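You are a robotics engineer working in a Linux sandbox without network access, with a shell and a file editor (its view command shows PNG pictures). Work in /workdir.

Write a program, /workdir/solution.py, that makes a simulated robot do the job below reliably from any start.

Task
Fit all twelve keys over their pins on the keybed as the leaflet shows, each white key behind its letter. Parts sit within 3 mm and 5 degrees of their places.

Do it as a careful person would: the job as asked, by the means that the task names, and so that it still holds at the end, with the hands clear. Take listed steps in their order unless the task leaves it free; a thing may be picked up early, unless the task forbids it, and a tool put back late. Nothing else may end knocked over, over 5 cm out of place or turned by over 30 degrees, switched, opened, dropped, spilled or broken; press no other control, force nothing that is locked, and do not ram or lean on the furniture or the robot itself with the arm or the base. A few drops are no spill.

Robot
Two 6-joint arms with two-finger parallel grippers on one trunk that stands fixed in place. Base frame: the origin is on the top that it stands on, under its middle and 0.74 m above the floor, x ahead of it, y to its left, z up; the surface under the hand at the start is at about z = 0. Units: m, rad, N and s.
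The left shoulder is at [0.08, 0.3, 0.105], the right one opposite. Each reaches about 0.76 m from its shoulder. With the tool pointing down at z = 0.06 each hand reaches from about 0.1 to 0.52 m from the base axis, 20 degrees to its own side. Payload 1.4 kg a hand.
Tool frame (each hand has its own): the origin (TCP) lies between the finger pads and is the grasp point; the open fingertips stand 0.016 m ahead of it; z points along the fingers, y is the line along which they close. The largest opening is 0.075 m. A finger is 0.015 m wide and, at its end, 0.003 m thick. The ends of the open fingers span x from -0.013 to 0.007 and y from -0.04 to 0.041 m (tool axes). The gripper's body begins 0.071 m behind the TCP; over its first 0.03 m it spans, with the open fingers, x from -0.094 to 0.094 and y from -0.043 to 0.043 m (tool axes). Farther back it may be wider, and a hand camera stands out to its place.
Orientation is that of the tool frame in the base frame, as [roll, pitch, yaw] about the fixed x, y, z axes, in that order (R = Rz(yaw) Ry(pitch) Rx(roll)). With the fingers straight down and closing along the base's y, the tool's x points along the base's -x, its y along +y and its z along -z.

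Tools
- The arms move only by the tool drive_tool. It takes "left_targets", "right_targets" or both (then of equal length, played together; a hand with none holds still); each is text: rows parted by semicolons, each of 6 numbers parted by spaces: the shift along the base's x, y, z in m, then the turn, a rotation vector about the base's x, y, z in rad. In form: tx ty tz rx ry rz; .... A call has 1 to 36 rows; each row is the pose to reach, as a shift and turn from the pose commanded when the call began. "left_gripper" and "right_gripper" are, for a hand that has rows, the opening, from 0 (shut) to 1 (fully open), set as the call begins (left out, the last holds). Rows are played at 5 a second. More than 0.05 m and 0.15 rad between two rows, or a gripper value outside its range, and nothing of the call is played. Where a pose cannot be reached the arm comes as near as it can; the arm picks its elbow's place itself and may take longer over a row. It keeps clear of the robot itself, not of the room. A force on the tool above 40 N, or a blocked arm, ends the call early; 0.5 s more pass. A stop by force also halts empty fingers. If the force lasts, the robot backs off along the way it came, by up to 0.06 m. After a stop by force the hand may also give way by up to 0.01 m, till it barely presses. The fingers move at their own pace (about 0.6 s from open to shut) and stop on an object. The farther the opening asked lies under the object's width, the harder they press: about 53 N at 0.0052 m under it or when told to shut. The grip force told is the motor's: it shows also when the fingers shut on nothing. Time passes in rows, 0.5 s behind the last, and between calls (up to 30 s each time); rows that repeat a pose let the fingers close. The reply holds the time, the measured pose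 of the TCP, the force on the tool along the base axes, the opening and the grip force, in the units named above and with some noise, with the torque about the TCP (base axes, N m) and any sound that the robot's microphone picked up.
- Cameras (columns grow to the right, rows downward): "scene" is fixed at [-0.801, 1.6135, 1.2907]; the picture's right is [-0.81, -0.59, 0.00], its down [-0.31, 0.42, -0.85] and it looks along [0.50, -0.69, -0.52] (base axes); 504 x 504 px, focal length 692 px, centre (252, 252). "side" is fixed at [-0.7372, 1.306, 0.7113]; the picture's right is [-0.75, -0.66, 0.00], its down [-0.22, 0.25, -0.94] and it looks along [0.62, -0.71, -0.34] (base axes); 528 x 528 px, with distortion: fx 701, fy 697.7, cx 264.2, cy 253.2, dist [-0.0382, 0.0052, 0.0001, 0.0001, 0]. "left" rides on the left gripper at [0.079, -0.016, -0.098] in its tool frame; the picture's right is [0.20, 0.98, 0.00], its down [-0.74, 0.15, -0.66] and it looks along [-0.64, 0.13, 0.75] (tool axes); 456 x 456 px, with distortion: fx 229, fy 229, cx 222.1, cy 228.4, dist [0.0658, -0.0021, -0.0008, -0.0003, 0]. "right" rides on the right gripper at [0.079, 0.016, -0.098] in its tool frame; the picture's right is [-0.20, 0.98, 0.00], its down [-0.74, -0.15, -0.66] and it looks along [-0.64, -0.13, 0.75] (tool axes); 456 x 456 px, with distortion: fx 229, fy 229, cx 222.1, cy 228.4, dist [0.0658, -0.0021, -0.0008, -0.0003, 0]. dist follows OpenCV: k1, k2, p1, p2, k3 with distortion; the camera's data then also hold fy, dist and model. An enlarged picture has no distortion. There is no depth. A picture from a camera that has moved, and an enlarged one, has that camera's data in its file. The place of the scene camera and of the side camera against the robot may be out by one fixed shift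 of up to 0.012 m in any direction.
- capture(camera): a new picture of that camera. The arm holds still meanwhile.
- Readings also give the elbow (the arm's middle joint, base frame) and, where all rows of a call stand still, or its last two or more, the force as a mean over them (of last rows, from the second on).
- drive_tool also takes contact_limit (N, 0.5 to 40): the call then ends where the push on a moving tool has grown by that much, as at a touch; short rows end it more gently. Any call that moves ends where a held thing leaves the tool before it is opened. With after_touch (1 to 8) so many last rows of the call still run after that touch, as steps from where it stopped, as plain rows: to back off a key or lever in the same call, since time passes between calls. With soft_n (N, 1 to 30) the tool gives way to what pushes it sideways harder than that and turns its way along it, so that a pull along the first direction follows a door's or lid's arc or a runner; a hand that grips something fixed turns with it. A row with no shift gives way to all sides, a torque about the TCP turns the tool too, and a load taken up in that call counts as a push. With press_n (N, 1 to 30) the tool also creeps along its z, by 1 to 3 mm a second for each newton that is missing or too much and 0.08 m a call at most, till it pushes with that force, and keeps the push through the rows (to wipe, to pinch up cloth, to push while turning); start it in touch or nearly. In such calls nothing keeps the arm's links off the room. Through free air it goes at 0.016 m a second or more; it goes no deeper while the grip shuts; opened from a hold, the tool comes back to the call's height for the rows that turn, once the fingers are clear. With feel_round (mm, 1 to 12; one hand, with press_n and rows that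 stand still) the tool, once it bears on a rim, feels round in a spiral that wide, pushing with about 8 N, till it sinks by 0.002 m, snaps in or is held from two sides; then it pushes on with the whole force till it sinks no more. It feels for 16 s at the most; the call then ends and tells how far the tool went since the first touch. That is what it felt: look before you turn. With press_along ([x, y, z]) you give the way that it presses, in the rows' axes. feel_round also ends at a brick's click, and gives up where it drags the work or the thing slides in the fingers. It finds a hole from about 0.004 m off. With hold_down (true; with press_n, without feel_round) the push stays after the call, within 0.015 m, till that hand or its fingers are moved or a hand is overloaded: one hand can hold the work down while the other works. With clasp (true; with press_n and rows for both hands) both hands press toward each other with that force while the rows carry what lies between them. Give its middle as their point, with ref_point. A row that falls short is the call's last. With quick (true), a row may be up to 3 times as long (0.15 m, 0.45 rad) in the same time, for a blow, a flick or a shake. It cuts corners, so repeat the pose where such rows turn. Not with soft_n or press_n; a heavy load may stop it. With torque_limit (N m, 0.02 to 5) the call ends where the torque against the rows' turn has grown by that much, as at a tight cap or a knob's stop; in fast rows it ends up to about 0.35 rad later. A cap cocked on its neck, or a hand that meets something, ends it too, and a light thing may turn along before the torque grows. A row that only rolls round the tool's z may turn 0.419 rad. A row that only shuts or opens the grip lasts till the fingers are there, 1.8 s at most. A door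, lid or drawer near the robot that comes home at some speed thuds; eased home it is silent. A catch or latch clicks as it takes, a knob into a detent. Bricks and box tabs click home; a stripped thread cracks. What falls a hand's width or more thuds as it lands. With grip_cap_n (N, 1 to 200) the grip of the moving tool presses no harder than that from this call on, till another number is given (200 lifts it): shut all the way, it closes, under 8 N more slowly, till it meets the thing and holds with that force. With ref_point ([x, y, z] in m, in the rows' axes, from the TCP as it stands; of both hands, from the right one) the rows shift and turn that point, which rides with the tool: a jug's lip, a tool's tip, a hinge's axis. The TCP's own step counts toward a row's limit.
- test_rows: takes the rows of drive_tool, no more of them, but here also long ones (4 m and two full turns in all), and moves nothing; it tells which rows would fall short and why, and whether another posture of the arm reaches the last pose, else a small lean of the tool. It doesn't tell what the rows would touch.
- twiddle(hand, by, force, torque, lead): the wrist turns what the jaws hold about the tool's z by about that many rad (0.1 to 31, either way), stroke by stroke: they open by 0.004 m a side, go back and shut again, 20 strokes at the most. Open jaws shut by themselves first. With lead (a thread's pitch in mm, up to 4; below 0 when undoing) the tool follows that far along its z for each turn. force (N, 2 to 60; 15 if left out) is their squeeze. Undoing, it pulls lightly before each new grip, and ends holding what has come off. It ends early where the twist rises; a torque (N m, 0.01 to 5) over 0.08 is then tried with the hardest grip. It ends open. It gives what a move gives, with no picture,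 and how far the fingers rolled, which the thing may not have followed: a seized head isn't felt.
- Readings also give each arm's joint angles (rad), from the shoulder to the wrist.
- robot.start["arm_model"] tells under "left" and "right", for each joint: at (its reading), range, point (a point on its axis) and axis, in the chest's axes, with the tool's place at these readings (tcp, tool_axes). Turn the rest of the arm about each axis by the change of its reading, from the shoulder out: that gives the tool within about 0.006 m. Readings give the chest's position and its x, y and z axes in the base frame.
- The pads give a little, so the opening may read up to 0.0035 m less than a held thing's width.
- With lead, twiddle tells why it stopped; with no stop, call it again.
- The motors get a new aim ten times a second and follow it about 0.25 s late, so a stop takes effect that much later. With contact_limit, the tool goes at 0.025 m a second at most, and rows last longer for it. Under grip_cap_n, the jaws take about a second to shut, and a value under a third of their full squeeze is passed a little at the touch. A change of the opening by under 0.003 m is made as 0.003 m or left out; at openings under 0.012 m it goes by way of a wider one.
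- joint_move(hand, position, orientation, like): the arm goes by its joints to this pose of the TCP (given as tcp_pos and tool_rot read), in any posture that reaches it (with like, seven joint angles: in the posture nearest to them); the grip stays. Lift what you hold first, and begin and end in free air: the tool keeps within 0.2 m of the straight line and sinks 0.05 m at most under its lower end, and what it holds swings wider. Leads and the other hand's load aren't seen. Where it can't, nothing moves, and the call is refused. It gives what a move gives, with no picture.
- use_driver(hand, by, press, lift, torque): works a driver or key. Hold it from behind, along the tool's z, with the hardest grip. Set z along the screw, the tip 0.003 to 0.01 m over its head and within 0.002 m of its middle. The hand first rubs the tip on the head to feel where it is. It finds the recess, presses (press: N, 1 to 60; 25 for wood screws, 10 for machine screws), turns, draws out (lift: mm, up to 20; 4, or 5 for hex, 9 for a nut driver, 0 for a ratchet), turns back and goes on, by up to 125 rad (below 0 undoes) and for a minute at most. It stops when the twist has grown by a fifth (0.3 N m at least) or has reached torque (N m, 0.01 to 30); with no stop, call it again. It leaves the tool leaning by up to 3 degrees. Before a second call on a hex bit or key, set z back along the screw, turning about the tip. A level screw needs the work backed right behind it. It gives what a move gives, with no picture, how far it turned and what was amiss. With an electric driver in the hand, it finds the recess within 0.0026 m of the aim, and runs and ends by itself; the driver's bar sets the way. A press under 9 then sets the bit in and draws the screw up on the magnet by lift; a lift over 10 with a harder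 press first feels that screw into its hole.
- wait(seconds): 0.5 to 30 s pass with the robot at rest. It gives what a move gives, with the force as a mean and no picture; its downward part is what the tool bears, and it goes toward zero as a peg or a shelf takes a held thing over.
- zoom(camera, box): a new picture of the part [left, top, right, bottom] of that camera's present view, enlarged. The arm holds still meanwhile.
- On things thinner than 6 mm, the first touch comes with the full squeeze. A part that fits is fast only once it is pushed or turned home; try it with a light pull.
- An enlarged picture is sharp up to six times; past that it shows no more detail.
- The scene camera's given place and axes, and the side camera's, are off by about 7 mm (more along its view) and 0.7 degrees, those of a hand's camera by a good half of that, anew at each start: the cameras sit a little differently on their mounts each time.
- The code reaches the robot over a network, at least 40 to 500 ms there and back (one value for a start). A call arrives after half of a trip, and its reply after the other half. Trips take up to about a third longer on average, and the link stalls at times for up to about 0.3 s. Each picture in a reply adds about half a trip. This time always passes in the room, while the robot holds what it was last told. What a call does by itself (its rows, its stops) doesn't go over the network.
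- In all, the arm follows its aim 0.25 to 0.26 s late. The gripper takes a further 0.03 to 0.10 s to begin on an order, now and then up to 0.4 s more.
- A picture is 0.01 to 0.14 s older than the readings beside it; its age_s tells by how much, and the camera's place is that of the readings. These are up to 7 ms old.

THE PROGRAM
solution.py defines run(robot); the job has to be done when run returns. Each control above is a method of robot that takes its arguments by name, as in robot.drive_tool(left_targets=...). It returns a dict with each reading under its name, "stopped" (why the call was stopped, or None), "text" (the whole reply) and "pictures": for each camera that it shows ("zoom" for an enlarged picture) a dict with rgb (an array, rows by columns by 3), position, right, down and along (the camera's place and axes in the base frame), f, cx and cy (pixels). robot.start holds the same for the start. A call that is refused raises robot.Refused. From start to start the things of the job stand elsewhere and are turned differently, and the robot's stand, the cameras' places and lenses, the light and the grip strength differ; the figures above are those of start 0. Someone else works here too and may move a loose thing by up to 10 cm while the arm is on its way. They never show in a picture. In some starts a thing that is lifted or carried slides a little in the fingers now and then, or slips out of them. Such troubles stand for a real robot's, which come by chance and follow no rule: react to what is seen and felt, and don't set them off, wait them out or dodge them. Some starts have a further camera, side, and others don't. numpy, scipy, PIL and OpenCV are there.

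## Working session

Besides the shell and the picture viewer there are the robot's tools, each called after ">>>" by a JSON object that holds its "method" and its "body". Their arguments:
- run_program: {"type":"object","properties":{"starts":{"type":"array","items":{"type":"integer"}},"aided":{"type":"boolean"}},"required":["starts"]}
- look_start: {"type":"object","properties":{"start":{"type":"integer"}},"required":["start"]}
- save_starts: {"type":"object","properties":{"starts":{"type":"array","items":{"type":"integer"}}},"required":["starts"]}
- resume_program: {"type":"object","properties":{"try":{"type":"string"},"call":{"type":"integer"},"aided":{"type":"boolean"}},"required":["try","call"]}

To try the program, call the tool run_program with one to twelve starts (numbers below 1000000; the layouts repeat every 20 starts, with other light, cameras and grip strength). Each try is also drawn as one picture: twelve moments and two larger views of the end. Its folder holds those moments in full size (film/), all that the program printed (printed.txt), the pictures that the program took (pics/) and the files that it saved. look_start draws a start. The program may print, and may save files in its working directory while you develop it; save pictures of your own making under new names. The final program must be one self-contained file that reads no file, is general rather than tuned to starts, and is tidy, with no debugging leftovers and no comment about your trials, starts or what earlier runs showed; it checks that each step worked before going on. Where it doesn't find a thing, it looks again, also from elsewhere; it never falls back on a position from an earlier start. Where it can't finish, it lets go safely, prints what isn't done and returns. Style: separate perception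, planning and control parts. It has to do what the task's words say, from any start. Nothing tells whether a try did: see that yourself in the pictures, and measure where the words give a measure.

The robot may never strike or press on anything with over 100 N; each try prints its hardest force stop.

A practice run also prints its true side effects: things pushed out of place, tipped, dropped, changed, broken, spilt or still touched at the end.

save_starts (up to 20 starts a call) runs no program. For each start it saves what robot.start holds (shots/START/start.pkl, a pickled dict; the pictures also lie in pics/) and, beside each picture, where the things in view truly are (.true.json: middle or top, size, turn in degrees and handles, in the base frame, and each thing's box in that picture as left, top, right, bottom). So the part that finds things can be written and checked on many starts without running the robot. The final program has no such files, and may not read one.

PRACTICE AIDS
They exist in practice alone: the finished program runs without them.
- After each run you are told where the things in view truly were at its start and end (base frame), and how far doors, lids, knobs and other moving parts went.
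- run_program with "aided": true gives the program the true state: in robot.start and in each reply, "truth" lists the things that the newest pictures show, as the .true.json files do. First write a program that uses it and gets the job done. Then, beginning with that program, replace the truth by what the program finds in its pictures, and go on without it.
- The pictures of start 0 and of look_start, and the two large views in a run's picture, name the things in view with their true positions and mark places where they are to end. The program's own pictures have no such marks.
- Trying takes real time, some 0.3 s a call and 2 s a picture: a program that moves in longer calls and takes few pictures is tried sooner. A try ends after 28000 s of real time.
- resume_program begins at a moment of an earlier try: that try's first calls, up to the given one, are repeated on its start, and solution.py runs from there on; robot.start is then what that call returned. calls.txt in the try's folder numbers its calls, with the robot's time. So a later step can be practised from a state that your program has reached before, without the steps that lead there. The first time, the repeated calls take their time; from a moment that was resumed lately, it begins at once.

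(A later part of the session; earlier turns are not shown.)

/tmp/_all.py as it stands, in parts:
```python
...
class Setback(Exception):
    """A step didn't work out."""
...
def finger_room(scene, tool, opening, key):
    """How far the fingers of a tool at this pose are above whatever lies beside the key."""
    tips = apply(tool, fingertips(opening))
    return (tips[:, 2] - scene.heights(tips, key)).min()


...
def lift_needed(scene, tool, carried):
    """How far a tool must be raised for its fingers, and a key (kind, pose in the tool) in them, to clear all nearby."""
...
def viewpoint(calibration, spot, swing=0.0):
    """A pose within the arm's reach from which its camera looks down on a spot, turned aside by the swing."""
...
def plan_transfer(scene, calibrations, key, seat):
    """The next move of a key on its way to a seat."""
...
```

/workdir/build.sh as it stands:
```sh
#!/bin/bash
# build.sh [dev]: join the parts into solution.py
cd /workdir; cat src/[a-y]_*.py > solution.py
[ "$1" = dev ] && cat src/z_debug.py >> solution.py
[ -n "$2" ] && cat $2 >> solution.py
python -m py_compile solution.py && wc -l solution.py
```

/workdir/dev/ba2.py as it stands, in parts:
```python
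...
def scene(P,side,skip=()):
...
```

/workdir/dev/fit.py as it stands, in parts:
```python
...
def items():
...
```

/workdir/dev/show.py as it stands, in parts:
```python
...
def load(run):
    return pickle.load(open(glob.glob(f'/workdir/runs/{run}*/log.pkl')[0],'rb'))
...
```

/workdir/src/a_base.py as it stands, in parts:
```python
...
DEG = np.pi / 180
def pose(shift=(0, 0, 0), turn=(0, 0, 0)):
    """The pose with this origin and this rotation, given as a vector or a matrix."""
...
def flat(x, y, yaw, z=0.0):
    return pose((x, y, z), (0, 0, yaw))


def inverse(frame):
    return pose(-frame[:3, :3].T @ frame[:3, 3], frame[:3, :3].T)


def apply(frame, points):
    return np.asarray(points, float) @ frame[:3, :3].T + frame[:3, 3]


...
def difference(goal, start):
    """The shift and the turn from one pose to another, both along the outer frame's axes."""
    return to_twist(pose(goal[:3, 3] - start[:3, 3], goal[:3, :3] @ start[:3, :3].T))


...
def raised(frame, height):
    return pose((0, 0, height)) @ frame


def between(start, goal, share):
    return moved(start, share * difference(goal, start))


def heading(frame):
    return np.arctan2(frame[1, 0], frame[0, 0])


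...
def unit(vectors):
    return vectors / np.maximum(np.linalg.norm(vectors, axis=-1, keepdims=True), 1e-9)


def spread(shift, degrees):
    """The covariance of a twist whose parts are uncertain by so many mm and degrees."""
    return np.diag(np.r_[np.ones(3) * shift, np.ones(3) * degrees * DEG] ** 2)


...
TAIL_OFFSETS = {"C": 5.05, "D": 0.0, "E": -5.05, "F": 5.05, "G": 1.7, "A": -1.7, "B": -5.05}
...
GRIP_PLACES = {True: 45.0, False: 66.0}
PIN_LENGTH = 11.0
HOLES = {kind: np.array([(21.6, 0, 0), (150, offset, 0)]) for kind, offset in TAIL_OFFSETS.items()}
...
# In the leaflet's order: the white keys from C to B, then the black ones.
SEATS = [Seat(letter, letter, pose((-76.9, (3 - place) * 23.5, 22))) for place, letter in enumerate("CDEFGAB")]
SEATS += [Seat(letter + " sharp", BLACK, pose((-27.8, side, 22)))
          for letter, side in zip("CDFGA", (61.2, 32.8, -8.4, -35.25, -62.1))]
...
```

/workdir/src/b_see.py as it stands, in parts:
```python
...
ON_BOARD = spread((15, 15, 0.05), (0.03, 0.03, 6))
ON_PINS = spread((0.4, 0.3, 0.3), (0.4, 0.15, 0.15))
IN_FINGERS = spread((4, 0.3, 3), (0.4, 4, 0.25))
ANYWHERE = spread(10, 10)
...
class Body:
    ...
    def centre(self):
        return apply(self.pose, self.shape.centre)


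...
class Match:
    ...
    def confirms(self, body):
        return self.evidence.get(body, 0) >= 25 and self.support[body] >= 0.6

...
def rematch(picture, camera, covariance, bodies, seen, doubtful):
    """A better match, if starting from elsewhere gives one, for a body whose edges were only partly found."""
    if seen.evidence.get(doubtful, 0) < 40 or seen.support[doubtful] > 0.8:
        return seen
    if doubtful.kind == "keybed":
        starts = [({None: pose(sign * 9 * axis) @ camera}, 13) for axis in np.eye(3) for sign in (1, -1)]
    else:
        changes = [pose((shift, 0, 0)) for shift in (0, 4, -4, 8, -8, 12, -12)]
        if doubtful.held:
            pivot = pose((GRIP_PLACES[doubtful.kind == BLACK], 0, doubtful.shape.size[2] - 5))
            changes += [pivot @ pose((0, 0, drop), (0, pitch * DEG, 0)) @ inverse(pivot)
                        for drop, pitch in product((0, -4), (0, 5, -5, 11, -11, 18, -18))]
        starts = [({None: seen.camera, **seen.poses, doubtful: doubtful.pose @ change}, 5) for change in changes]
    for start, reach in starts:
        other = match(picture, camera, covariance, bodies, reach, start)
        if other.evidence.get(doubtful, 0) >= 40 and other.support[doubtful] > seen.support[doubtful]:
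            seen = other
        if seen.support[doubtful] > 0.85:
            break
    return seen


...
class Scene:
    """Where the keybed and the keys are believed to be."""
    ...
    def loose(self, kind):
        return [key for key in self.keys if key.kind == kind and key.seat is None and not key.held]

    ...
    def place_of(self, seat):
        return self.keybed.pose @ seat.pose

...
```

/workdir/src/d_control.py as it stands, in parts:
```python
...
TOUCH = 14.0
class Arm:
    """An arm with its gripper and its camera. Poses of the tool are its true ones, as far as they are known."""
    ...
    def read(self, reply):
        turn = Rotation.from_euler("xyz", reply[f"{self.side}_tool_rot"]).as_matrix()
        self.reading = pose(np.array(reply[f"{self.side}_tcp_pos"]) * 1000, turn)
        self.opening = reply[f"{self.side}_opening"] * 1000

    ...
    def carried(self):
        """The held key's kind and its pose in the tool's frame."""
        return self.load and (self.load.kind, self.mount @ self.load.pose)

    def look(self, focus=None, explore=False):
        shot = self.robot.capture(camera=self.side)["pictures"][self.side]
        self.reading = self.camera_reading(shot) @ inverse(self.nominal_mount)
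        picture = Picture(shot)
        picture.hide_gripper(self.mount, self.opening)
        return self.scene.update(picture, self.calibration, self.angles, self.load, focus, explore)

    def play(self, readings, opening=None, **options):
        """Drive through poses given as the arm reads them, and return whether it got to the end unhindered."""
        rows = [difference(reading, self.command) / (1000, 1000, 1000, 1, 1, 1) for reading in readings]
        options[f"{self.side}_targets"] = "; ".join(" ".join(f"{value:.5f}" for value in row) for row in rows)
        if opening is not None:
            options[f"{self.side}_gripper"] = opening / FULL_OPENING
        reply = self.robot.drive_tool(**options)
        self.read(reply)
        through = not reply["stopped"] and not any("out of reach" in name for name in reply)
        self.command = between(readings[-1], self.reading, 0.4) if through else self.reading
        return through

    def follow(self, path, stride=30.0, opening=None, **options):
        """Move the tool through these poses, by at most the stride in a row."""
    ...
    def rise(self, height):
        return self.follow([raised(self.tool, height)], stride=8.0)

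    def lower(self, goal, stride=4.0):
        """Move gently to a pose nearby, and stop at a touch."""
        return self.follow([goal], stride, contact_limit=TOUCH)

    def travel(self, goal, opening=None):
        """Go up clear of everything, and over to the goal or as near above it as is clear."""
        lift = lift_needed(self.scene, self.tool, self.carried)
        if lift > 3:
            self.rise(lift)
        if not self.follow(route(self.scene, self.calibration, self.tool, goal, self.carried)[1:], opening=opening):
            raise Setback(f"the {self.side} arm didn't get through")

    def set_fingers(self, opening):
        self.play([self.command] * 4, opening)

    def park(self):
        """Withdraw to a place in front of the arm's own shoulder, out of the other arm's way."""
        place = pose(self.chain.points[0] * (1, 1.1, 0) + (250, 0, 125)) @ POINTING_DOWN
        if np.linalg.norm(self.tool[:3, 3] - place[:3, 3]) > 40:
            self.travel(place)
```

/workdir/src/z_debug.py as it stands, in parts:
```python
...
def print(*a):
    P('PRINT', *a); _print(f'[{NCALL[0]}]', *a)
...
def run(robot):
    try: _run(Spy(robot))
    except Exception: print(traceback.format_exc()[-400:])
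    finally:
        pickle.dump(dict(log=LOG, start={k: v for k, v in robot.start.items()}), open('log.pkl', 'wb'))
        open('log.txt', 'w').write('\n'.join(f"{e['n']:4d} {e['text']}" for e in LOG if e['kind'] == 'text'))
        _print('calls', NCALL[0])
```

```bash
cd /workdir && python - <<'E'
a=open('src/a_base.py').read()
a=a.replace("pose((-76.9,","pose((-76.5,").replace("pose((-27.8,","pose((-27.5,").replace("PIN_LENGTH = 11.0","PIN_LENGTH = 10.7")
open('src/a_base.py','w').write(a)
b=open('src/b_see.py').read()
b=b.replace("IN_FINGERS =","OVER_PINS = spread((1, 0.7, 6), (0.7, 4, 0.4))\nIN_FINGERS =")
b=b.replace('''        changes = [pose((shift, 0, 0)) for shift in (0, 4, -4, 8, -8, 12, -12)]
        if doubtful.held:''','''        changes = [pose((shift, 0, 0)) for shift in (0, 4, -4, 8, -8, 12, -12)]
        if doubtful.seat:
            front, rear = HOLES[doubtful.kind][:, 0]
            changes = [pose((front, 0, first), (0, (first - second) / (rear - front), 0)) @ pose((-front, 0, 0))
                       for first, second in product((0, PIN_LENGTH / 2, PIN_LENGTH), repeat=2)]
        elif doubtful.held:''')
open('src/b_see.py','w').write(b)
d=open('src/d_control.py').read()
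d=d.replace('''        self.command = between(readings[-1], self.reading, 0.4) if through else self.reading
''','''        self.command = between(readings[-1], self.reading, 0.4) if through else self.reading
        if self.load and (self.opening < 6 or "left the" in str(reply["stopped"])):
            raise Setback("the key has slipped from the fingers")
''')
open('src/d_control.py','w').write(d)
E
cat > src/e_job.py <<'E'
# ======================================================================================================================
# The job
# ======================================================================================================================

PICK_OPENING = 32.0
RELEASE_OPENING = 18.0


def hole_errors(kind, frame, place):
    """From a key's two holes to where they are when it lies at the place, in the place's axes."""
    return HOLES[kind] - apply(inverse(place) @ frame, HOLES[kind])


def squared_in_fingers(kind, in_tool):
    """Where a key that stood between the fingers is once they have shut on it."""
    along, across = unit(in_tool[:3, 0] * (1, 0, 1)), np.array([0, np.sign(in_tool[1, 1]), 0])
    origin = in_tool[:3, 3] * (1, 0, 1) - across * TAIL_OFFSETS.get(kind, 0.0)
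    return pose(origin, np.c_[along, across, np.cross(along, across)])


class Job:
    def __init__(self, robot):
        self.scene = Scene()
        self.arms = {side: Arm(robot, side, self.scene) for side in ("left", "right")}
        self.leads = []

    def call(self, side):
        """The arm of this side, with the other one out of its way."""
        for arm in self.arms.values():
            if arm.side != side:
                arm.park()
        return self.arms[side]

    def nearest_side(self, spot):
        return min(self.arms, key=lambda side: np.linalg.norm(self.arms[side].chain.points[0, :2] - spot[:2]))

    def view(self, side, spot, swing=0.0):
        arm = self.call(side)
        arm.travel(viewpoint(arm.calibration, np.array(spot, float), swing), opening=0)
        return arm.look(explore=True)

    def get_bearings(self):
        """Have each hand find the keybed, and then the keys on its side of it."""
        for side, sign in (("left", 1), ("right", -1)):
            calibration = self.arms[side].calibration
            for x, y in product((320, 260, 400), (70, 0, 150, -70)):
                spot = (x, sign * y) if self.scene.keybed is None else self.scene.keybed.centre[:2] + (x - 370, y - 70)
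                self.view(side, spot, sign * 0.3)
                if calibration.anchored:
                    break
            else:
                raise Setback(f"the {side} camera doesn't find the keybed")
            for x in (-110, -10, 90):
                self.view(side, apply(self.scene.keybed.pose, (x, sign * 240, 0)))

    def find(self, seat):
        """A loose key for this seat."""
        spots = [(lead, swing) for lead in self.leads[-1:] for swing in (0.0, 0.9, -0.9)]
        spots += [(apply(self.scene.keybed.pose, (x, y, 0)), swing)
                  for swing, y, x in product((0.0, 0.9, -0.9), (240, -240, 140, -140, 340, -340, 0), (-10, -110, 90))]
        for spot, swing in spots[:20]:
            keys = self.scene.loose(seat.kind)
            if keys:
                return min(keys, key=lambda key: np.linalg.norm(key.centre - self.scene.place_of(seat)[:3, 3]))
            self.view(self.nearest_side(spot), spot, swing)
        raise RuntimeError(f"key {seat.name} isn't to be found")

    def forget(self, key, spot):
        self.scene.keys = [other for other in self.scene.keys if other is not key]
        self.leads.append(spot)

    def pick(self, arm, key, grasp):
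        arm.travel(key.pose @ grasp, PICK_OPENING)
        for _ in range(5):
            before = key.centre
            if not arm.look(key).confirms(key):
                self.forget(key, before)
                raise Setback("the key isn't where it was")
            if np.linalg.norm(key.centre - before) > 15:
                raise Setback("the key has been moved")
            miss = difference(key.pose @ grasp, arm.tool)
            if np.linalg.norm(miss[:2]) > 5 or np.linalg.norm(miss[3:]) > 3 * DEG:
                arm.travel(key.pose @ grasp)
            elif abs(miss[2]) > 1.2 or np.linalg.norm(miss[:2]) > 2.5:
                if not arm.lower(key.pose @ grasp, 5.0):
                    raise Setback("the fingers met something beside the key")
            else:
                break
        else:
            raise Setback("the hand doesn't settle at the key")
        in_tool = squared_in_fingers(key.kind, inverse(arm.tool) @ key.pose)
        arm.set_fingers(0)
        if not 7 < arm.opening < 14:
            arm.set_fingers(PICK_OPENING)
            self.forget(key, key.centre)
            raise Setback("the fingers didn't shut on the key")
        key.pose, key.slack, key.seat, key.held, arm.load = inverse(arm.mount) @ in_tool, IN_FINGERS, None, True, key

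    def held_pose(self, arm):
        """Look where the held key is."""
        seen = arm.look()
        if not seen.confirms(arm.load):
            raise Setback("the key isn't in the fingers as it was")
        return seen.camera @ arm.load.pose

    def tool_for(self, arm, frame):
        return frame @ inverse(arm.carried[1])

    def release(self, arm, opening):
        key = arm.load
        key.pose, key.slack, key.held, arm.load = arm.tool @ arm.carried[1], ON_BOARD, False, None
        arm.set_fingers(opening)
        return key

    def lay_down(self, arm, place):
        arm.travel(self.tool_for(arm, place))
        self.held_pose(arm)
        arm.lower(self.tool_for(arm, raised(place, -1.5)))
        key = self.release(arm, 26)
        key.pose = flat(*key.pose[:2, 3], heading(key.pose))
        arm.rise(lift_needed(self.scene, arm.tool, None))
        arm.look(key)

    def align(self, arm, goal, frame, tolerance):
        """Bring the held key from where it was last seen to a pose by sight, and return where it is then."""
        for _ in range(5):
            errors = hole_errors(arm.load.kind, frame, goal)
            if np.linalg.norm(errors[:, :2], axis=1).max() < tolerance and np.abs(errors[:, 2]).max() < 2.2:
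                break
            tool = self.tool_for(arm, goal)
            arm.follow([raised(tool, 4)] * int(errors[:, 2].mean() > -3) + [tool], 3.0, contact_limit=TOUCH)
            frame = self.held_pose(arm)
        return frame

    def insert(self, arm, seat):
        kind, place = seat.kind, self.scene.place_of(seat)
        arm.travel(self.tool_for(arm, place))
        for _ in range(4):
            frame = self.align(arm, raised(place, 23), self.held_pose(arm), 1.5)
            self.align(arm, raised(place, PIN_LENGTH + 3), frame, 0.9)
            seated = self.tool_for(arm, place)
            arm.lower(raised(seated, max(-2.0, -finger_room(self.scene, seated, RELEASE_OPENING + 2, None))), 2.5)
            heights = -hole_errors(kind, self.held_pose(arm), place)[:, 2]
            if heights.max() < PIN_LENGTH - 3:
                key = self.release(arm, RELEASE_OPENING)
                key.pose, key.slack, key.seat = place, OVER_PINS, seat
                arm.rise(lift_needed(self.scene, arm.tool, None))
                return self.check(arm, key)
            arm.follow([self.tool_for(arm, raised(place, 23))], 4.0)
        raise Setback("the key doesn't go over its pins")

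    def check(self, arm, key):
        key.slack = OVER_PINS
        seen = arm.look(key)
        key.slack = ON_PINS
        errors = hole_errors(key.kind, seen.poses[key], key.pose)
        if not seen.confirms(key) or np.abs(errors).max() > 2:
            print(f"Key {key.seat.name} doesn't sit right.")

    def recover(self):
        for arm in self.arms.values():
            if arm.load and arm.opening < 6:
                self.forget(arm.load, arm.tool[:3, 3])
                arm.load = None
                arm.look(explore=True)
            elif arm.load:
                raise RuntimeError("still held")

    def fill(self, seat):
        for _ in range(5):
            try:
                key = self.find(seat)
                transfer = plan_transfer(self.scene, {side: arm.calibration for side, arm in self.arms.items()}, key, seat)
                arm = self.call(transfer.side)
                self.pick(arm, key, transfer.grasp)
                if transfer.stopover is None:
                    return self.insert(arm, seat)
                self.lay_down(arm, transfer.stopover)
            except Setback as setback:
                print(f"Key {seat.name}: {setback}.")
                self.recover()

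    def run(self):
        self.get_bearings()
        for seat in SEATS:
            self.fill(seat)
        for arm in self.arms.values():
            arm.park()


def run(robot):
    Job(robot).run()
E
sed -i 's/except Exception: print(traceback.format_exc()\[-400:\])/except Exception as x: P(traceback.format_exc()); print("CRASH", repr(x))/' src/z_debug.py
./build.sh dev
```

```text
1334 solution.py
```

>>> {"method": "run_program", "body": {"starts": [0,1,2,3]}}

```text
start 0: the program ran to its end; ended at 415 s after 197 calls; force stops 0; side effects: keys f is still touched; picture: runs/010_start0/film.png
truly, at the start (base frame, m): white piano key middle [0.385, 0.368, 0.022], turned -180.0 degrees; white piano key middle [0.33, -0.128, 0.022], turned 0.0 degrees; white piano key middle [0.22, 0.368, 0.022], turned -180.0 degrees; white piano key middle [0.44, -0.128, 0.022], turned 0.0 degrees; white piano key middle [0.495, 0.368, 0.022], turned -180.0 degrees; white piano key middle [0.33, 0.368, 0.022], turned -180.0 degrees; white piano key middle [0.275, -0.128, 0.022], turned 0.0 degrees; black piano key middle [0.275, 0.343, 0.028], turned -180.0 degrees; black piano key middle [0.44, 0.343, 0.028], turned -180.0 degrees; black piano key middle [0.22, -0.103, 0.028], turned 0.0 degrees; black piano key middle [0.385, -0.103, 0.028], turned 0.0 degrees; black piano key middle [0.495, -0.103, 0.028], turned 0.0 degrees; keybed frame middle [0.382, 0.12, 0.03], turned -90.0 degrees; keybed kit board middle [0.345, 0.12, 0.006], turned -90.0 degrees; keybed leaflet middle [0.636, 0.131, 0.133], turned -89.0 degrees; address label middle [0.32, -0.61, 0.075], turned -90.0 degrees
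truly, at the end (base frame, m): white piano key middle [0.387, 0.19, 0.044], turned -90.0 degrees; white piano key middle [0.388, 0.167, 0.044], turned -90.0 degrees; white piano key middle [0.387, 0.144, 0.044], turned -90.0 degrees; white piano key middle [0.387, 0.121, 0.062], turned -90.0 degrees; white piano key middle [0.495, 0.368, 0.022], turned 180.0 degrees; white piano key middle [0.33, 0.368, 0.022], turned 180.0 degrees; white piano key middle [0.275, -0.127, 0.022], turned 0.0 degrees; black piano key middle [0.275, 0.343, 0.028], turned -180.0 degrees; black piano key middle [0.44, 0.343, 0.028], turned 180.0 degrees; black piano key middle [0.22, -0.103, 0.028], turned 0.0 degrees; black piano key middle [0.385, -0.103, 0.028], turned 0.0 degrees; black piano key middle [0.495, -0.103, 0.028], turned 0.0 degrees; keybed frame middle [0.382, 0.12, 0.03], turned -90.0 degrees; keybed kit board middle [0.345, 0.12, 0.006], turned -90.0 degrees; keybed leaflet middle [0.636, 0.131, 0.133], turned -89.0 degrees; address label middle [0.32, -0.61, 0.075], turned -90.0 degrees
[122] Key F: the hand doesn't settle at the key.
[197] Key F: the key doesn't go over its pins.
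[197] CRASH RuntimeError('still held')
calls 197

start 1: the program ran to its end; ended at 385 s after 176 calls; force stops 0; side effects: keys f is still touched; picture: runs/010_start1/film.png
truly, at the start (base frame, m): white piano key middle [0.385, 0.318, 0.022], turned -180.0 degrees; white piano key middle [0.33, -0.178, 0.022], turned 0.0 degrees; white piano key middle [0.22, 0.318, 0.022], turned -180.0 degrees; white piano key middle [0.44, -0.178, 0.022], turned 0.0 degrees; white piano key middle [0.495, 0.318, 0.022], turned -180.0 degrees; white piano key middle [0.33, 0.318, 0.022], turned -180.0 degrees; white piano key middle [0.275, -0.178, 0.022], turned 0.0 degrees; black piano key middle [0.275, 0.293, 0.028], turned -180.0 degrees; black piano key middle [0.44, 0.293, 0.028], turned -180.0 degrees; black piano key middle [0.22, -0.153, 0.028], turned 0.0 degrees; black piano key middle [0.385, -0.153, 0.028], turned 0.0 degrees; black piano key middle [0.495, -0.153, 0.028], turned 0.0 degrees; keybed frame middle [0.382, 0.07, 0.03], turned -90.0 degrees; keybed kit board middle [0.345, 0.07, 0.006], turned -90.0 degrees; keybed leaflet middle [0.63, 0.098, 0.133], turned -90.0 degrees; address label middle [0.32, -0.66, 0.075], turned -90.0 degrees
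truly, at the end (base frame, m): white piano key middle [0.388, 0.141, 0.044], turned -90.0 degrees; white piano key middle [0.388, 0.117, 0.044], turned -90.0 degrees; white piano key middle [0.388, 0.094, 0.044], turned -90.0 degrees; white piano key middle [0.388, 0.071, 0.068], turned -90.0 degrees; white piano key middle [0.495, 0.317, 0.022], turned 180.0 degrees; white piano key middle [0.33, 0.317, 0.022], turned 180.0 degrees; white piano key middle [0.275, -0.178, 0.022], turned 0.0 degrees; black piano key middle [0.275, 0.293, 0.028], turned 180.0 degrees; black piano key middle [0.44, 0.293, 0.028], turned 180.0 degrees; black piano key middle [0.22, -0.153, 0.028], turned 0.0 degrees; black piano key middle [0.385, -0.153, 0.028], turned 0.0 degrees; black piano key middle [0.495, -0.153, 0.028], turned 0.0 degrees; keybed frame middle [0.382, 0.07, 0.03], turned -90.0 degrees; keybed kit board middle [0.345, 0.07, 0.006], turned -90.0 degrees; keybed leaflet middle [0.63, 0.098, 0.133], turned -90.0 degrees; computer kit board middle [0.32, 0.04, -0.254], turned -90.0 degrees
[176] Key F: the key doesn't go over its pins.
[176] CRASH RuntimeError('still held')
calls 176

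start 2: the program ran to its end; ended at 531 s after 258 calls; force stops 0; side effects: keys sharp0 is still touched; picture: runs/010_start2/film.png
truly, at the start (base frame, m): white piano key middle [0.385, 0.318, 0.022], turned -180.0 degrees; white piano key middle [0.33, -0.178, 0.022], turned 0.0 degrees; white piano key middle [0.22, 0.318, 0.022], turned -180.0 degrees; white piano key middle [0.44, -0.178, 0.022], turned 0.0 degrees; white piano key middle [0.495, 0.318, 0.022], turned -180.0 degrees; white piano key middle [0.33, 0.318, 0.022], turned -180.0 degrees; white piano key middle [0.275, -0.178, 0.022], turned 0.0 degrees; black piano key middle [0.275, 0.293, 0.028], turned -180.0 degrees; black piano key middle [0.44, 0.293, 0.028], turned -180.0 degrees; black piano key middle [0.22, -0.153, 0.028], turned 0.0 degrees; black piano key middle [0.385, -0.153, 0.028], turned 0.0 degrees; black piano key middle [0.495, -0.153, 0.028], turned 0.0 degrees; keybed frame middle [0.382, 0.07, 0.03], turned -90.0 degrees; keybed kit board middle [0.345, 0.07, 0.006], turned -90.0 degrees; keybed leaflet middle [0.63, 0.07, 0.133], turned -90.0 degrees; address label middle [0.32, -0.66, 0.075], turned -90.0 degrees
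truly, at the end (base frame, m): white piano key middle [0.388, 0.141, 0.044], turned -90.0 degrees; white piano key middle [0.388, 0.117, 0.044], turned -90.0 degrees; white piano key middle [0.387, 0.094, 0.044], turned -90.0 degrees; white piano key middle [0.387, 0.07, 0.044], turned -90.0 degrees; white piano key middle [0.388, 0.046, 0.044], turned -90.0 degrees; white piano key middle [0.388, 0.023, 0.044], turned -90.0 degrees; white piano key middle [0.387, 0.0, 0.044], turned -90.0 degrees; black piano key middle [0.415, 0.131, 0.062], turned -90.0 degrees; black piano key middle [0.44, 0.293, 0.028], turned 180.0 degrees; black piano key middle [0.22, -0.153, 0.028], turned 0.0 degrees; black piano key middle [0.385, -0.153, 0.028], turned 0.0 degrees; black piano key middle [0.495, -0.153, 0.028], turned 0.0 degrees; keybed frame middle [0.382, 0.07, 0.03], turned -90.0 degrees; keybed kit board middle [0.345, 0.07, 0.006], turned -90.0 degrees; keybed leaflet middle [0.63, 0.07, 0.133], turned -90.0 degrees; address label middle [0.32, -0.66, 0.075], turned -90.0 degrees
[258] Key C sharp: the key isn't in the fingers as it was.
[258] CRASH RuntimeError('still held')
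calls 258

start 3: the program ran to its end; ended at 435 s after 229 calls; force stops 0; side effects: keys sharp0 is still touched; picture: runs/010_start3/film.png
truly, at the start (base frame, m): white piano key middle [0.385, 0.318, 0.022], turned -180.0 degrees; white piano key middle [0.33, -0.178, 0.022], turned 0.0 degrees; white piano key middle [0.22, 0.318, 0.022], turned -180.0 degrees; white piano key middle [0.44, -0.178, 0.022], turned 0.0 degrees; white piano key middle [0.495, 0.318, 0.022], turned -180.0 degrees; white piano key middle [0.33, 0.318, 0.022], turned -180.0 degrees; white piano key middle [0.275, -0.178, 0.022], turned 0.0 degrees; black piano key middle [0.275, 0.293, 0.028], turned -180.0 degrees; black piano key middle [0.44, 0.293, 0.028], turned -180.0 degrees; black piano key middle [0.22, -0.153, 0.028], turned 0.0 degrees; black piano key middle [0.385, -0.153, 0.028], turned 0.0 degrees; black piano key middle [0.495, -0.153, 0.028], turned 0.0 degrees; keybed frame middle [0.382, 0.07, 0.03], turned -90.0 degrees; keybed kit board middle [0.345, 0.07, 0.006], turned -90.0 degrees; keybed leaflet middle [0.63, 0.07, 0.133], turned -90.0 degrees; address label middle [0.32, -0.66, 0.075], turned -90.0 degrees
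truly, at the end (base frame, m): white piano key middle [0.388, 0.141, 0.044], turned -90.0 degrees; white piano key middle [0.388, 0.117, 0.044], turned -90.0 degrees; white piano key middle [0.388, 0.093, 0.044], turned -90.0 degrees; white piano key middle [0.387, 0.07, 0.044], turned -90.0 degrees; white piano key middle [0.388, 0.047, 0.044], turned -90.0 degrees; white piano key middle [0.387, 0.023, 0.044], turned -90.0 degrees; white piano key middle [0.387, 0.0, 0.044], turned -90.0 degrees; black piano key middle [0.413, 0.129, 0.063], turned -90.0 degrees; black piano key middle [0.44, 0.293, 0.028], turned 180.0 degrees; black piano key middle [0.22, -0.153, 0.028], turned 0.0 degrees; black piano key middle [0.385, -0.153, 0.028], turned 0.0 degrees; black piano key middle [0.495, -0.153, 0.028], turned 0.0 degrees; keybed frame middle [0.382, 0.07, 0.03], turned -90.0 degrees; keybed kit board middle [0.345, 0.07, 0.006], turned -90.0 degrees; keybed leaflet middle [0.63, 0.07, 0.133], turned -90.0 degrees; address label middle [0.32, -0.66, 0.075], turned -90.0 degrees
[229] Key C sharp: the key isn't in the fingers as it was.
[229] CRASH RuntimeError('still held')
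calls 229
```

```bash
cd /workdir; f(){ awk -v a=$2 -v b=$3 '$1+0>=a && $1+0<=b' runs/$1/log.txt | sed "s/{'contact_limit': 14.0}/c/; s/{'[a-z]*_gripper': \([0-9.]\{3,4\}\)[0-9]*}/g\1/; s/ t [0-9.]* / /; s/   */ /g" | cut -c1-170; }; declare -f f > dev/f.sh; f 010_start1 118 150; echo; f 010_start0 108 122;  echo; f 010_start2 240 258
```

```text
 118 drive r 29 (-60.0 262.8 13.3 -3.6 -2.9 -90.0) F (-10 -12 -5) op 11.1 
 119 look r 2.2s (-0.8 0.3 -1.9 0.1 0.1 0.3) ke:250/0.87 *F:116/0.89 hand (-71.4 -5.0 -5.6 -0.0 20.0 0.1)
 119 ALIGN right (309 48 45) (308 49 54) 1.5
 119 holes off (-0.74 0.95 9.40) (-0.78 1.91 9.25)
 120 drive r 4 (0.4 -1.0 -7.9 0.0 -0.1 -0.3) c F (-3 -3 -1) op 11.1 stopped in row 2 (right hand): the force on the tool changed by as much as was asked; the commanded po
 121 look r 1.8s (-0.3 -0.1 -0.4 0.0 0.0 0.2) ke:248/0.84 *F:117/0.93 hand (-71.4 -5.0 -5.5 -0.0 20.0 0.1)
 121 holes off (-1.07 0.53 7.66) (-1.12 1.57 7.14)
 122 drive r 4 (0.8 -1.1 -7.6 0.3 -0.2 -0.4) c F (-1 -0 -1) op 11.1 stopped in row 2 (right hand): the force on the tool changed by as much as was asked; the commanded po
 123 look r 4.4s (-0.1 -0.1 0.0 -0.0 0.0 0.0) ke:251/0.78 *F:115/0.93 hand (-71.4 -5.1 -5.5 -0.0 20.0 0.1)
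 123 holes off (-1.12 0.54 6.32) (-1.17 1.70 5.71)
 124 drive r 4 (0.5 -1.2 -6.2 0.3 -0.2 -0.5) c F (-1 -1 -1) op 11.1 stopped in row 3 (right hand): the force on the tool changed by as much as was asked; the commanded po
 125 look r 1.8s (-0.2 -0.3 0.3 0.1 0.1 0.1) ke:250/0.81 *F:110/0.97 hand (-71.4 -5.1 -5.5 -0.0 20.0 0.2)
 125 holes off (-0.72 1.23 5.86) (-0.74 1.86 5.67)
 126 drive r 4 (0.4 -1.4 -6.0 0.2 -0.0 -0.2) c F (9 10 3) op 11.1 stopped in row 2 (right hand): the force on the tool changed by as much as was asked; the commanded pose
 127 look r 4.6s (-0.5 0.1 -0.4 0.0 0.1 0.2) ke:253/0.78 *F:109/0.94 hand (-71.4 -5.1 -5.6 -0.1 19.9 0.2)
 127 holes off (-1.05 1.17 4.92) (-1.07 1.77 4.68)
 128 drive r 3 (0.9 -1.6 -5.4 0.0 0.0 -0.2) c F (-8 -11 -6) op 11.1 stopped in row 3 (right hand): the force on the tool changed by as much as was asked; the commanded po
 129 look r 4.7s (0.2 -0.6 0.5 0.1 -0.0 -0.0) ke:245/0.80 *F:110/0.92 hand (-71.4 -5.1 -5.6 -0.1 19.9 0.2)
 129 ALIGN right (309 48 36) (307 49 47) 0.9
 129 holes off (-1.38 0.56 11.47) (-1.39 0.96 11.40)
 130 drive r 5 (1.7 -1.6 -11.3 0.2 -0.0 -0.2) c F (-1 -2 -2) op 11.1 stopped in row 2 (right hand): the force on the tool changed by as much as was asked; the commanded p
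 131 look r 1.8s (-0.3 -0.2 0.0 0.1 0.1 0.0) ke:244/0.83 *F:109/0.91 hand (-71.4 -5.1 -5.6 -0.1 19.8 0.2)
 131 holes off (-1.37 0.47 10.31) (-1.39 0.89 10.20)
 132 drive r 5 (1.1 -0.9 -10.3 0.3 0.0 -0.2) c F (-2 -1 -2) op 11.1 stopped in row 2 (right hand): the force on the tool changed by as much as was asked; the commanded po
 133 look r 4.8s (-0.1 0.1 0.0 -0.0 -0.1 -0.0) ke:237/0.80 *F:108/0.95 hand (-71.4 -5.1 -5.7 -0.1 19.6 0.2)
 133 holes off (-1.47 0.21 8.65) (-1.49 0.63 8.91)
 134 drive r 4 (1.6 -0.4 -8.6 0.3 0.1 -0.2) c F (-2 -2 -1) op 11.1 stopped in row 3 (right hand): the force on the tool changed by as much as was asked; the commanded pos
 135 look r 1.7s (-0.0 -0.4 0.0 0.1 -0.0 0.1) ke:236/0.81 *F:106/0.95 hand (-71.4 -5.2 -5.6 -0.1 19.7 0.3)
 135 holes off (-1.13 0.39 7.66) (-1.16 0.91 7.65)
 136 drive r 4 (1.2 -0.8 -7.6 0.1 -0.0 -0.2) c F (-8 -10 -4) op 11.1 stopped in row 2 (right hand): the force on the tool changed by as much as was asked; the commanded p
 137 look r 4.9s (-0.5 -0.0 0.5 0.1 0.0 0.1) ke:236/0.80 *F:108/0.94 hand (-71.4 -5.2 -5.7 -0.2 19.5 0.3)
 137 holes off (-1.23 0.01 4.24) (-1.25 0.57 4.44)
 138 drive r 3 (0.9 -0.1 -3.9 0.3 0.1 -0.2) c F (-2 -2 -1) op 11.1 stopped in row 3 (right hand): the force on the tool changed by as much as was asked; the commanded pos
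 139 look r 4.3s (0.1 -0.5 0.3 0.1 0.1 0.1) ke:234/0.76 *F:107/0.98 hand (-71.4 -5.2 -5.7 -0.3 19.6 0.3)
 140 drive r 6 (1.1 -0.4 -10.0 0.1 -0.0 -0.1) c F (-0 1 -1) op 11.1 stopped in row 2 (right hand): the force on the tool changed by as much as was asked; the commanded po
 141 look r 9.8s (0.0 0.1 -0.0 0.0 0.1 0.0) ke:233/0.75 *F:113/0.79 hand (-71.4 -5.3 -5.8 -0.4 19.5 0.3)
 141 holes off (-1.01 0.22 14.78) (-1.02 0.40 14.74)
 142 drive r 4 (0.9 -0.1 8.2 0.3 0.1 -0.1) F (-2 -2 -2) op 11.1 
 143 look r 2.0s (-0.5 -0.1 0.1 0.0 -0.0 0.1) ke:249/0.82 *F:107/0.95 hand (-71.4 -5.2 -5.5 -0.3 19.9 0.3)
 143 ALIGN right (309 48 45) (308 49 47) 1.5
 143 holes off (-0.54 1.06 2.24) (-0.55 1.24 1.83)
 144 drive r 5 (0.1 -0.8 -0.9 -0.1 -0.3 -0.0) c F (-1 0 -1) op 11.1 stopped in row 5 (right hand): the force on the tool changed by as much as was asked; the commanded po
 145 look r 1.9s (-0.0 -0.4 -0.2 0.0 0.0 0.0) ke:243/0.82 *F:120/0.91 hand (-71.3 -5.3 -5.8 -0.4 19.5 0.3)
 145 holes off (-0.62 -0.06 1.12) (-0.61 -0.18 1.25)
 145 ALIGN right (309 48 36) (308 48 46) 0.9
 145 holes off (-0.62 -0.06 10.42) (-0.61 -0.18 10.55)
 146 drive r 5 (0.7 -0.1 -10.5 0.1 0.1 0.1) c F (-1 -1 -0) op 11.1 stopped in row 2 (right hand): the force on the tool changed by as much as was asked; the commanded pos
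 147 look r 1.9s (0.7 -0.5 0.0 0.0 0.1 0.0) ke:236/0.80 *F:120/0.97 hand (-71.4 -5.2 -5.6 -0.4 19.8 0.2)
 147 holes off (-0.75 -0.67 7.35) (-0.74 -0.95 6.48)
 148 drive r 4 (0.5 0.5 -7.5 0.3 -0.3 0.2) c F (-1 -2 -1) op 11.1 stopped in row 2 (right hand): the force on the tool changed by as much as was asked; the commanded pose
 149 look r 1.8s (-0.4 -0.1 -0.2 0.1 -0.0 0.2) ke:234/0.80 *F:120/0.97 hand (-71.4 -5.2 -5.5 -0.3 19.9 0.2)
 149 holes off (-1.19 -1.20 5.92) (-1.18 -1.51 4.57)
 150 drive r 3 (1.0 1.1 -5.7 0.4 -0.6 0.3) c F (0 0 -0) op 11.1 stopped in row 2 (right hand): the force on the tool changed by as much as was asked; the commanded pose n

 108 drive l 4 (0.3 -0.3 22.1 -0.1 -0.1 0.1) F (-1 0 -1) op 18.3 
 108 CHECK left E(385 144 32)
 109 look l 1.6s (0.3 0.2 -0.7 -0.0 0.0 -0.1) ke:255/0.97 E:124/0.93 
 109 holes off (-0.31 -0.12 -0.77) (-0.31 0.17 0.38)
 109 FILL F
 110 drive l 2 (-1.1 0.3 3.2 0.3 0.5 -0.1) F (-1 0 -0) op 18.3 
 111 drive l 12 (-64.4 187.6 57.1 -1.4 -0.3 -0.5) F (-0 -0 0) op 18.3 
 111 PICK right F(436 -128 10) (69 5 26)
 112 drive r 21 (121.5 182.8 -70.0 9.9 -6.2 90.4) g0.42 F (4 3 1) op 32.4 
 113 look r 3.1s (0.5 1.6 0.4 0.0 -0.0 0.1) ke:115/0.76 F:221/0.90 
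 114 drive r 8 (-2.4 2.6 -33.8 -0.2 0.1 -0.9) c F (-0 -1 1) op 32.4 
 115 look r 1.6s (-0.6 2.1 0.2 0.2 0.1 0.0) ke:31/0.50 bl:104/0.69 F:209/0.97 
 116 drive r 2 (0.3 0.3 -1.1 -0.5 -0.1 -0.2) c F (0 -0 0) op 32.4 
 117 look r 1.4s (-0.5 0.4 0.0 -0.1 0.0 -0.0) bl:103/0.68 F:209/0.97 
 118 drive r 2 (-0.3 -0.2 -0.6 -0.0 -0.0 -0.2) c F (-5 -4 -1) op 32.4 
 119 look r 1.5s (-0.5 0.5 0.2 -0.1 0.1 -0.0) bl:100/0.64 F:208/0.97 
 120 drive r 2 (-0.1 -0.2 0.8 0.1 -0.1 0.0) c F (-0 -0 -0) op 32.4 
 121 look r 1.4s (-0.1 0.4 0.2 -0.1 0.0 0.0) bl:98/0.64 F:208/0.96 
 122 drive r 2 (0.6 -0.3 0.8 0.1 -0.2 -0.0) c F (-1 -0 -0) op 32.4 
 122 PRINT Key F: the hand doesn't settle at the key.
 122 RECOVER
 122 PICK right F(436 -124 10) (69 5 26)

 240 drive r 3 (-0.4 -0.2 14.8 -0.1 -0.1 -0.0) F (-1 -1 -0) op 18.2 
 240 CHECK right B(386 -6 32)
 241 look r 1.7s (0.5 -0.1 -0.1 0.1 -0.0 -0.0) ke:102/0.82 B:126/0.92 
 241 holes off (0.08 -0.14 -1.03) (0.07 -0.25 -0.23)
 241 FILL C sharp
 242 drive r 18 (-66.1 -310.9 56.4 1.6 13.9 -0.7) F (-0 -0 -1) op 18.2 
 242 PICK left black(270 287 16) (48 0 38)
 243 drive l 21 (-40.1 -31.5 -67.8 -5.5 -9.1 -89.2) g0.42 F (6 -1 3) op 32.0 
 244 look l 1.1s (0.1 0.2 -0.9 0.1 -0.8 -0.2) ke:111/0.83 bl:161/0.96 
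 245 drive l 5 (-2.1 -2.6 -19.1 -0.0 0.8 -0.3) c F (-4 2 -2) op 32.0 
 246 look l 1.1s (-0.7 -0.4 -1.2 0.1 0.4 0.0) ke:34/0.73 bl:159/0.94 
 247 drive l 4 (0.0 0.0 0.0 0.0 0.0 0.0) g0.0 F (0 0 0) op 10.2 
 247 INSERT left C sharp
 248 drive l 7 (0.1 0.3 41.5 0.1 -0.0 0.1) F (1 -0 -2) op 10.2 
 249 drive l 26 (129.7 -172.3 12.3 0.3 3.7 89.7) F (-2 2 -1) op 10.2 
 250 look l 9.6s (1.3 0.6 1.0 -0.5 0.2 -0.0) ke:131/0.50 *bl:80/0.66 hand (-53.1 -0.3 -28.7 -0.1 4.8 -0.2)
 250 ALIGN left (351 126 45) (351 125 56) 1.5
 250 holes off (-0.00 -0.56 11.37) (-0.10 -1.41 15.44)
 251 drive l 6 (1.9 0.7 -12.6 0.8 2.7 0.3) c F (-2 1 -1) op 10.2 
 252 look l 11.1s (0.2 -0.8 -0.1 0.0 0.0 -0.1) ke:137/0.82 *bl:82/0.63 hand (-53.3 -0.2 -28.2 -0.4 9.1 -0.1)
 252 holes off (-0.00 -0.85 -0.06) (-0.22 -1.00 -6.09)
 253 drive l 6 (-2.1 0.8 3.1 0.1 -4.1 0.1) c F (2 -2 -0) op 10.2 
 254 look l 8.1s (0.4 0.8 -0.2 -0.0 0.1 0.2) ke:129/0.91 *bl:85/0.70 hand (-54.5 -0.2 -27.9 -0.3 8.8 -0.1)
 254 holes off (-0.22 1.35 -2.69) (-0.22 1.78 -2.98)
 255 drive l 5 (0.9 -1.1 1.1 -0.1 0.1 -0.2) c F (1 0 0) op 10.2 
 256 look l 7.7s (0.4 0.1 0.1 -0.0 -0.0 0.0) ke:132/0.92 *bl:81/0.78 hand (-54.8 -0.2 -27.3 -0.3 9.1 -0.1)
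 256 holes off (0.23 -0.69 0.90) (0.23 -0.36 0.58)
 256 ALIGN left (351 126 36) (352 125 46) 0.9
 256 holes off (0.23 -0.69 10.20) (0.23 -0.36 9.88)
 257 drive l 5 (0.3 0.2 -10.0 -0.1 -0.3 -0.1) c F (7 -2 0) op 10.2 
 258 look l 11.6s (0.6 0.1 -0.2 -0.0 -0.0 0.0) ke:95/0.91 *bl:64/0.53 hand (-45.9 -0.0 -20.3 -0.5 12.7 -0.1)
 258 PRINT Key C sharp: the key isn't in the fingers as it was.
 258 RECOVER
 258 Traceback (most recent call last):
 258 PRINT CRASH RuntimeError('still held')
```

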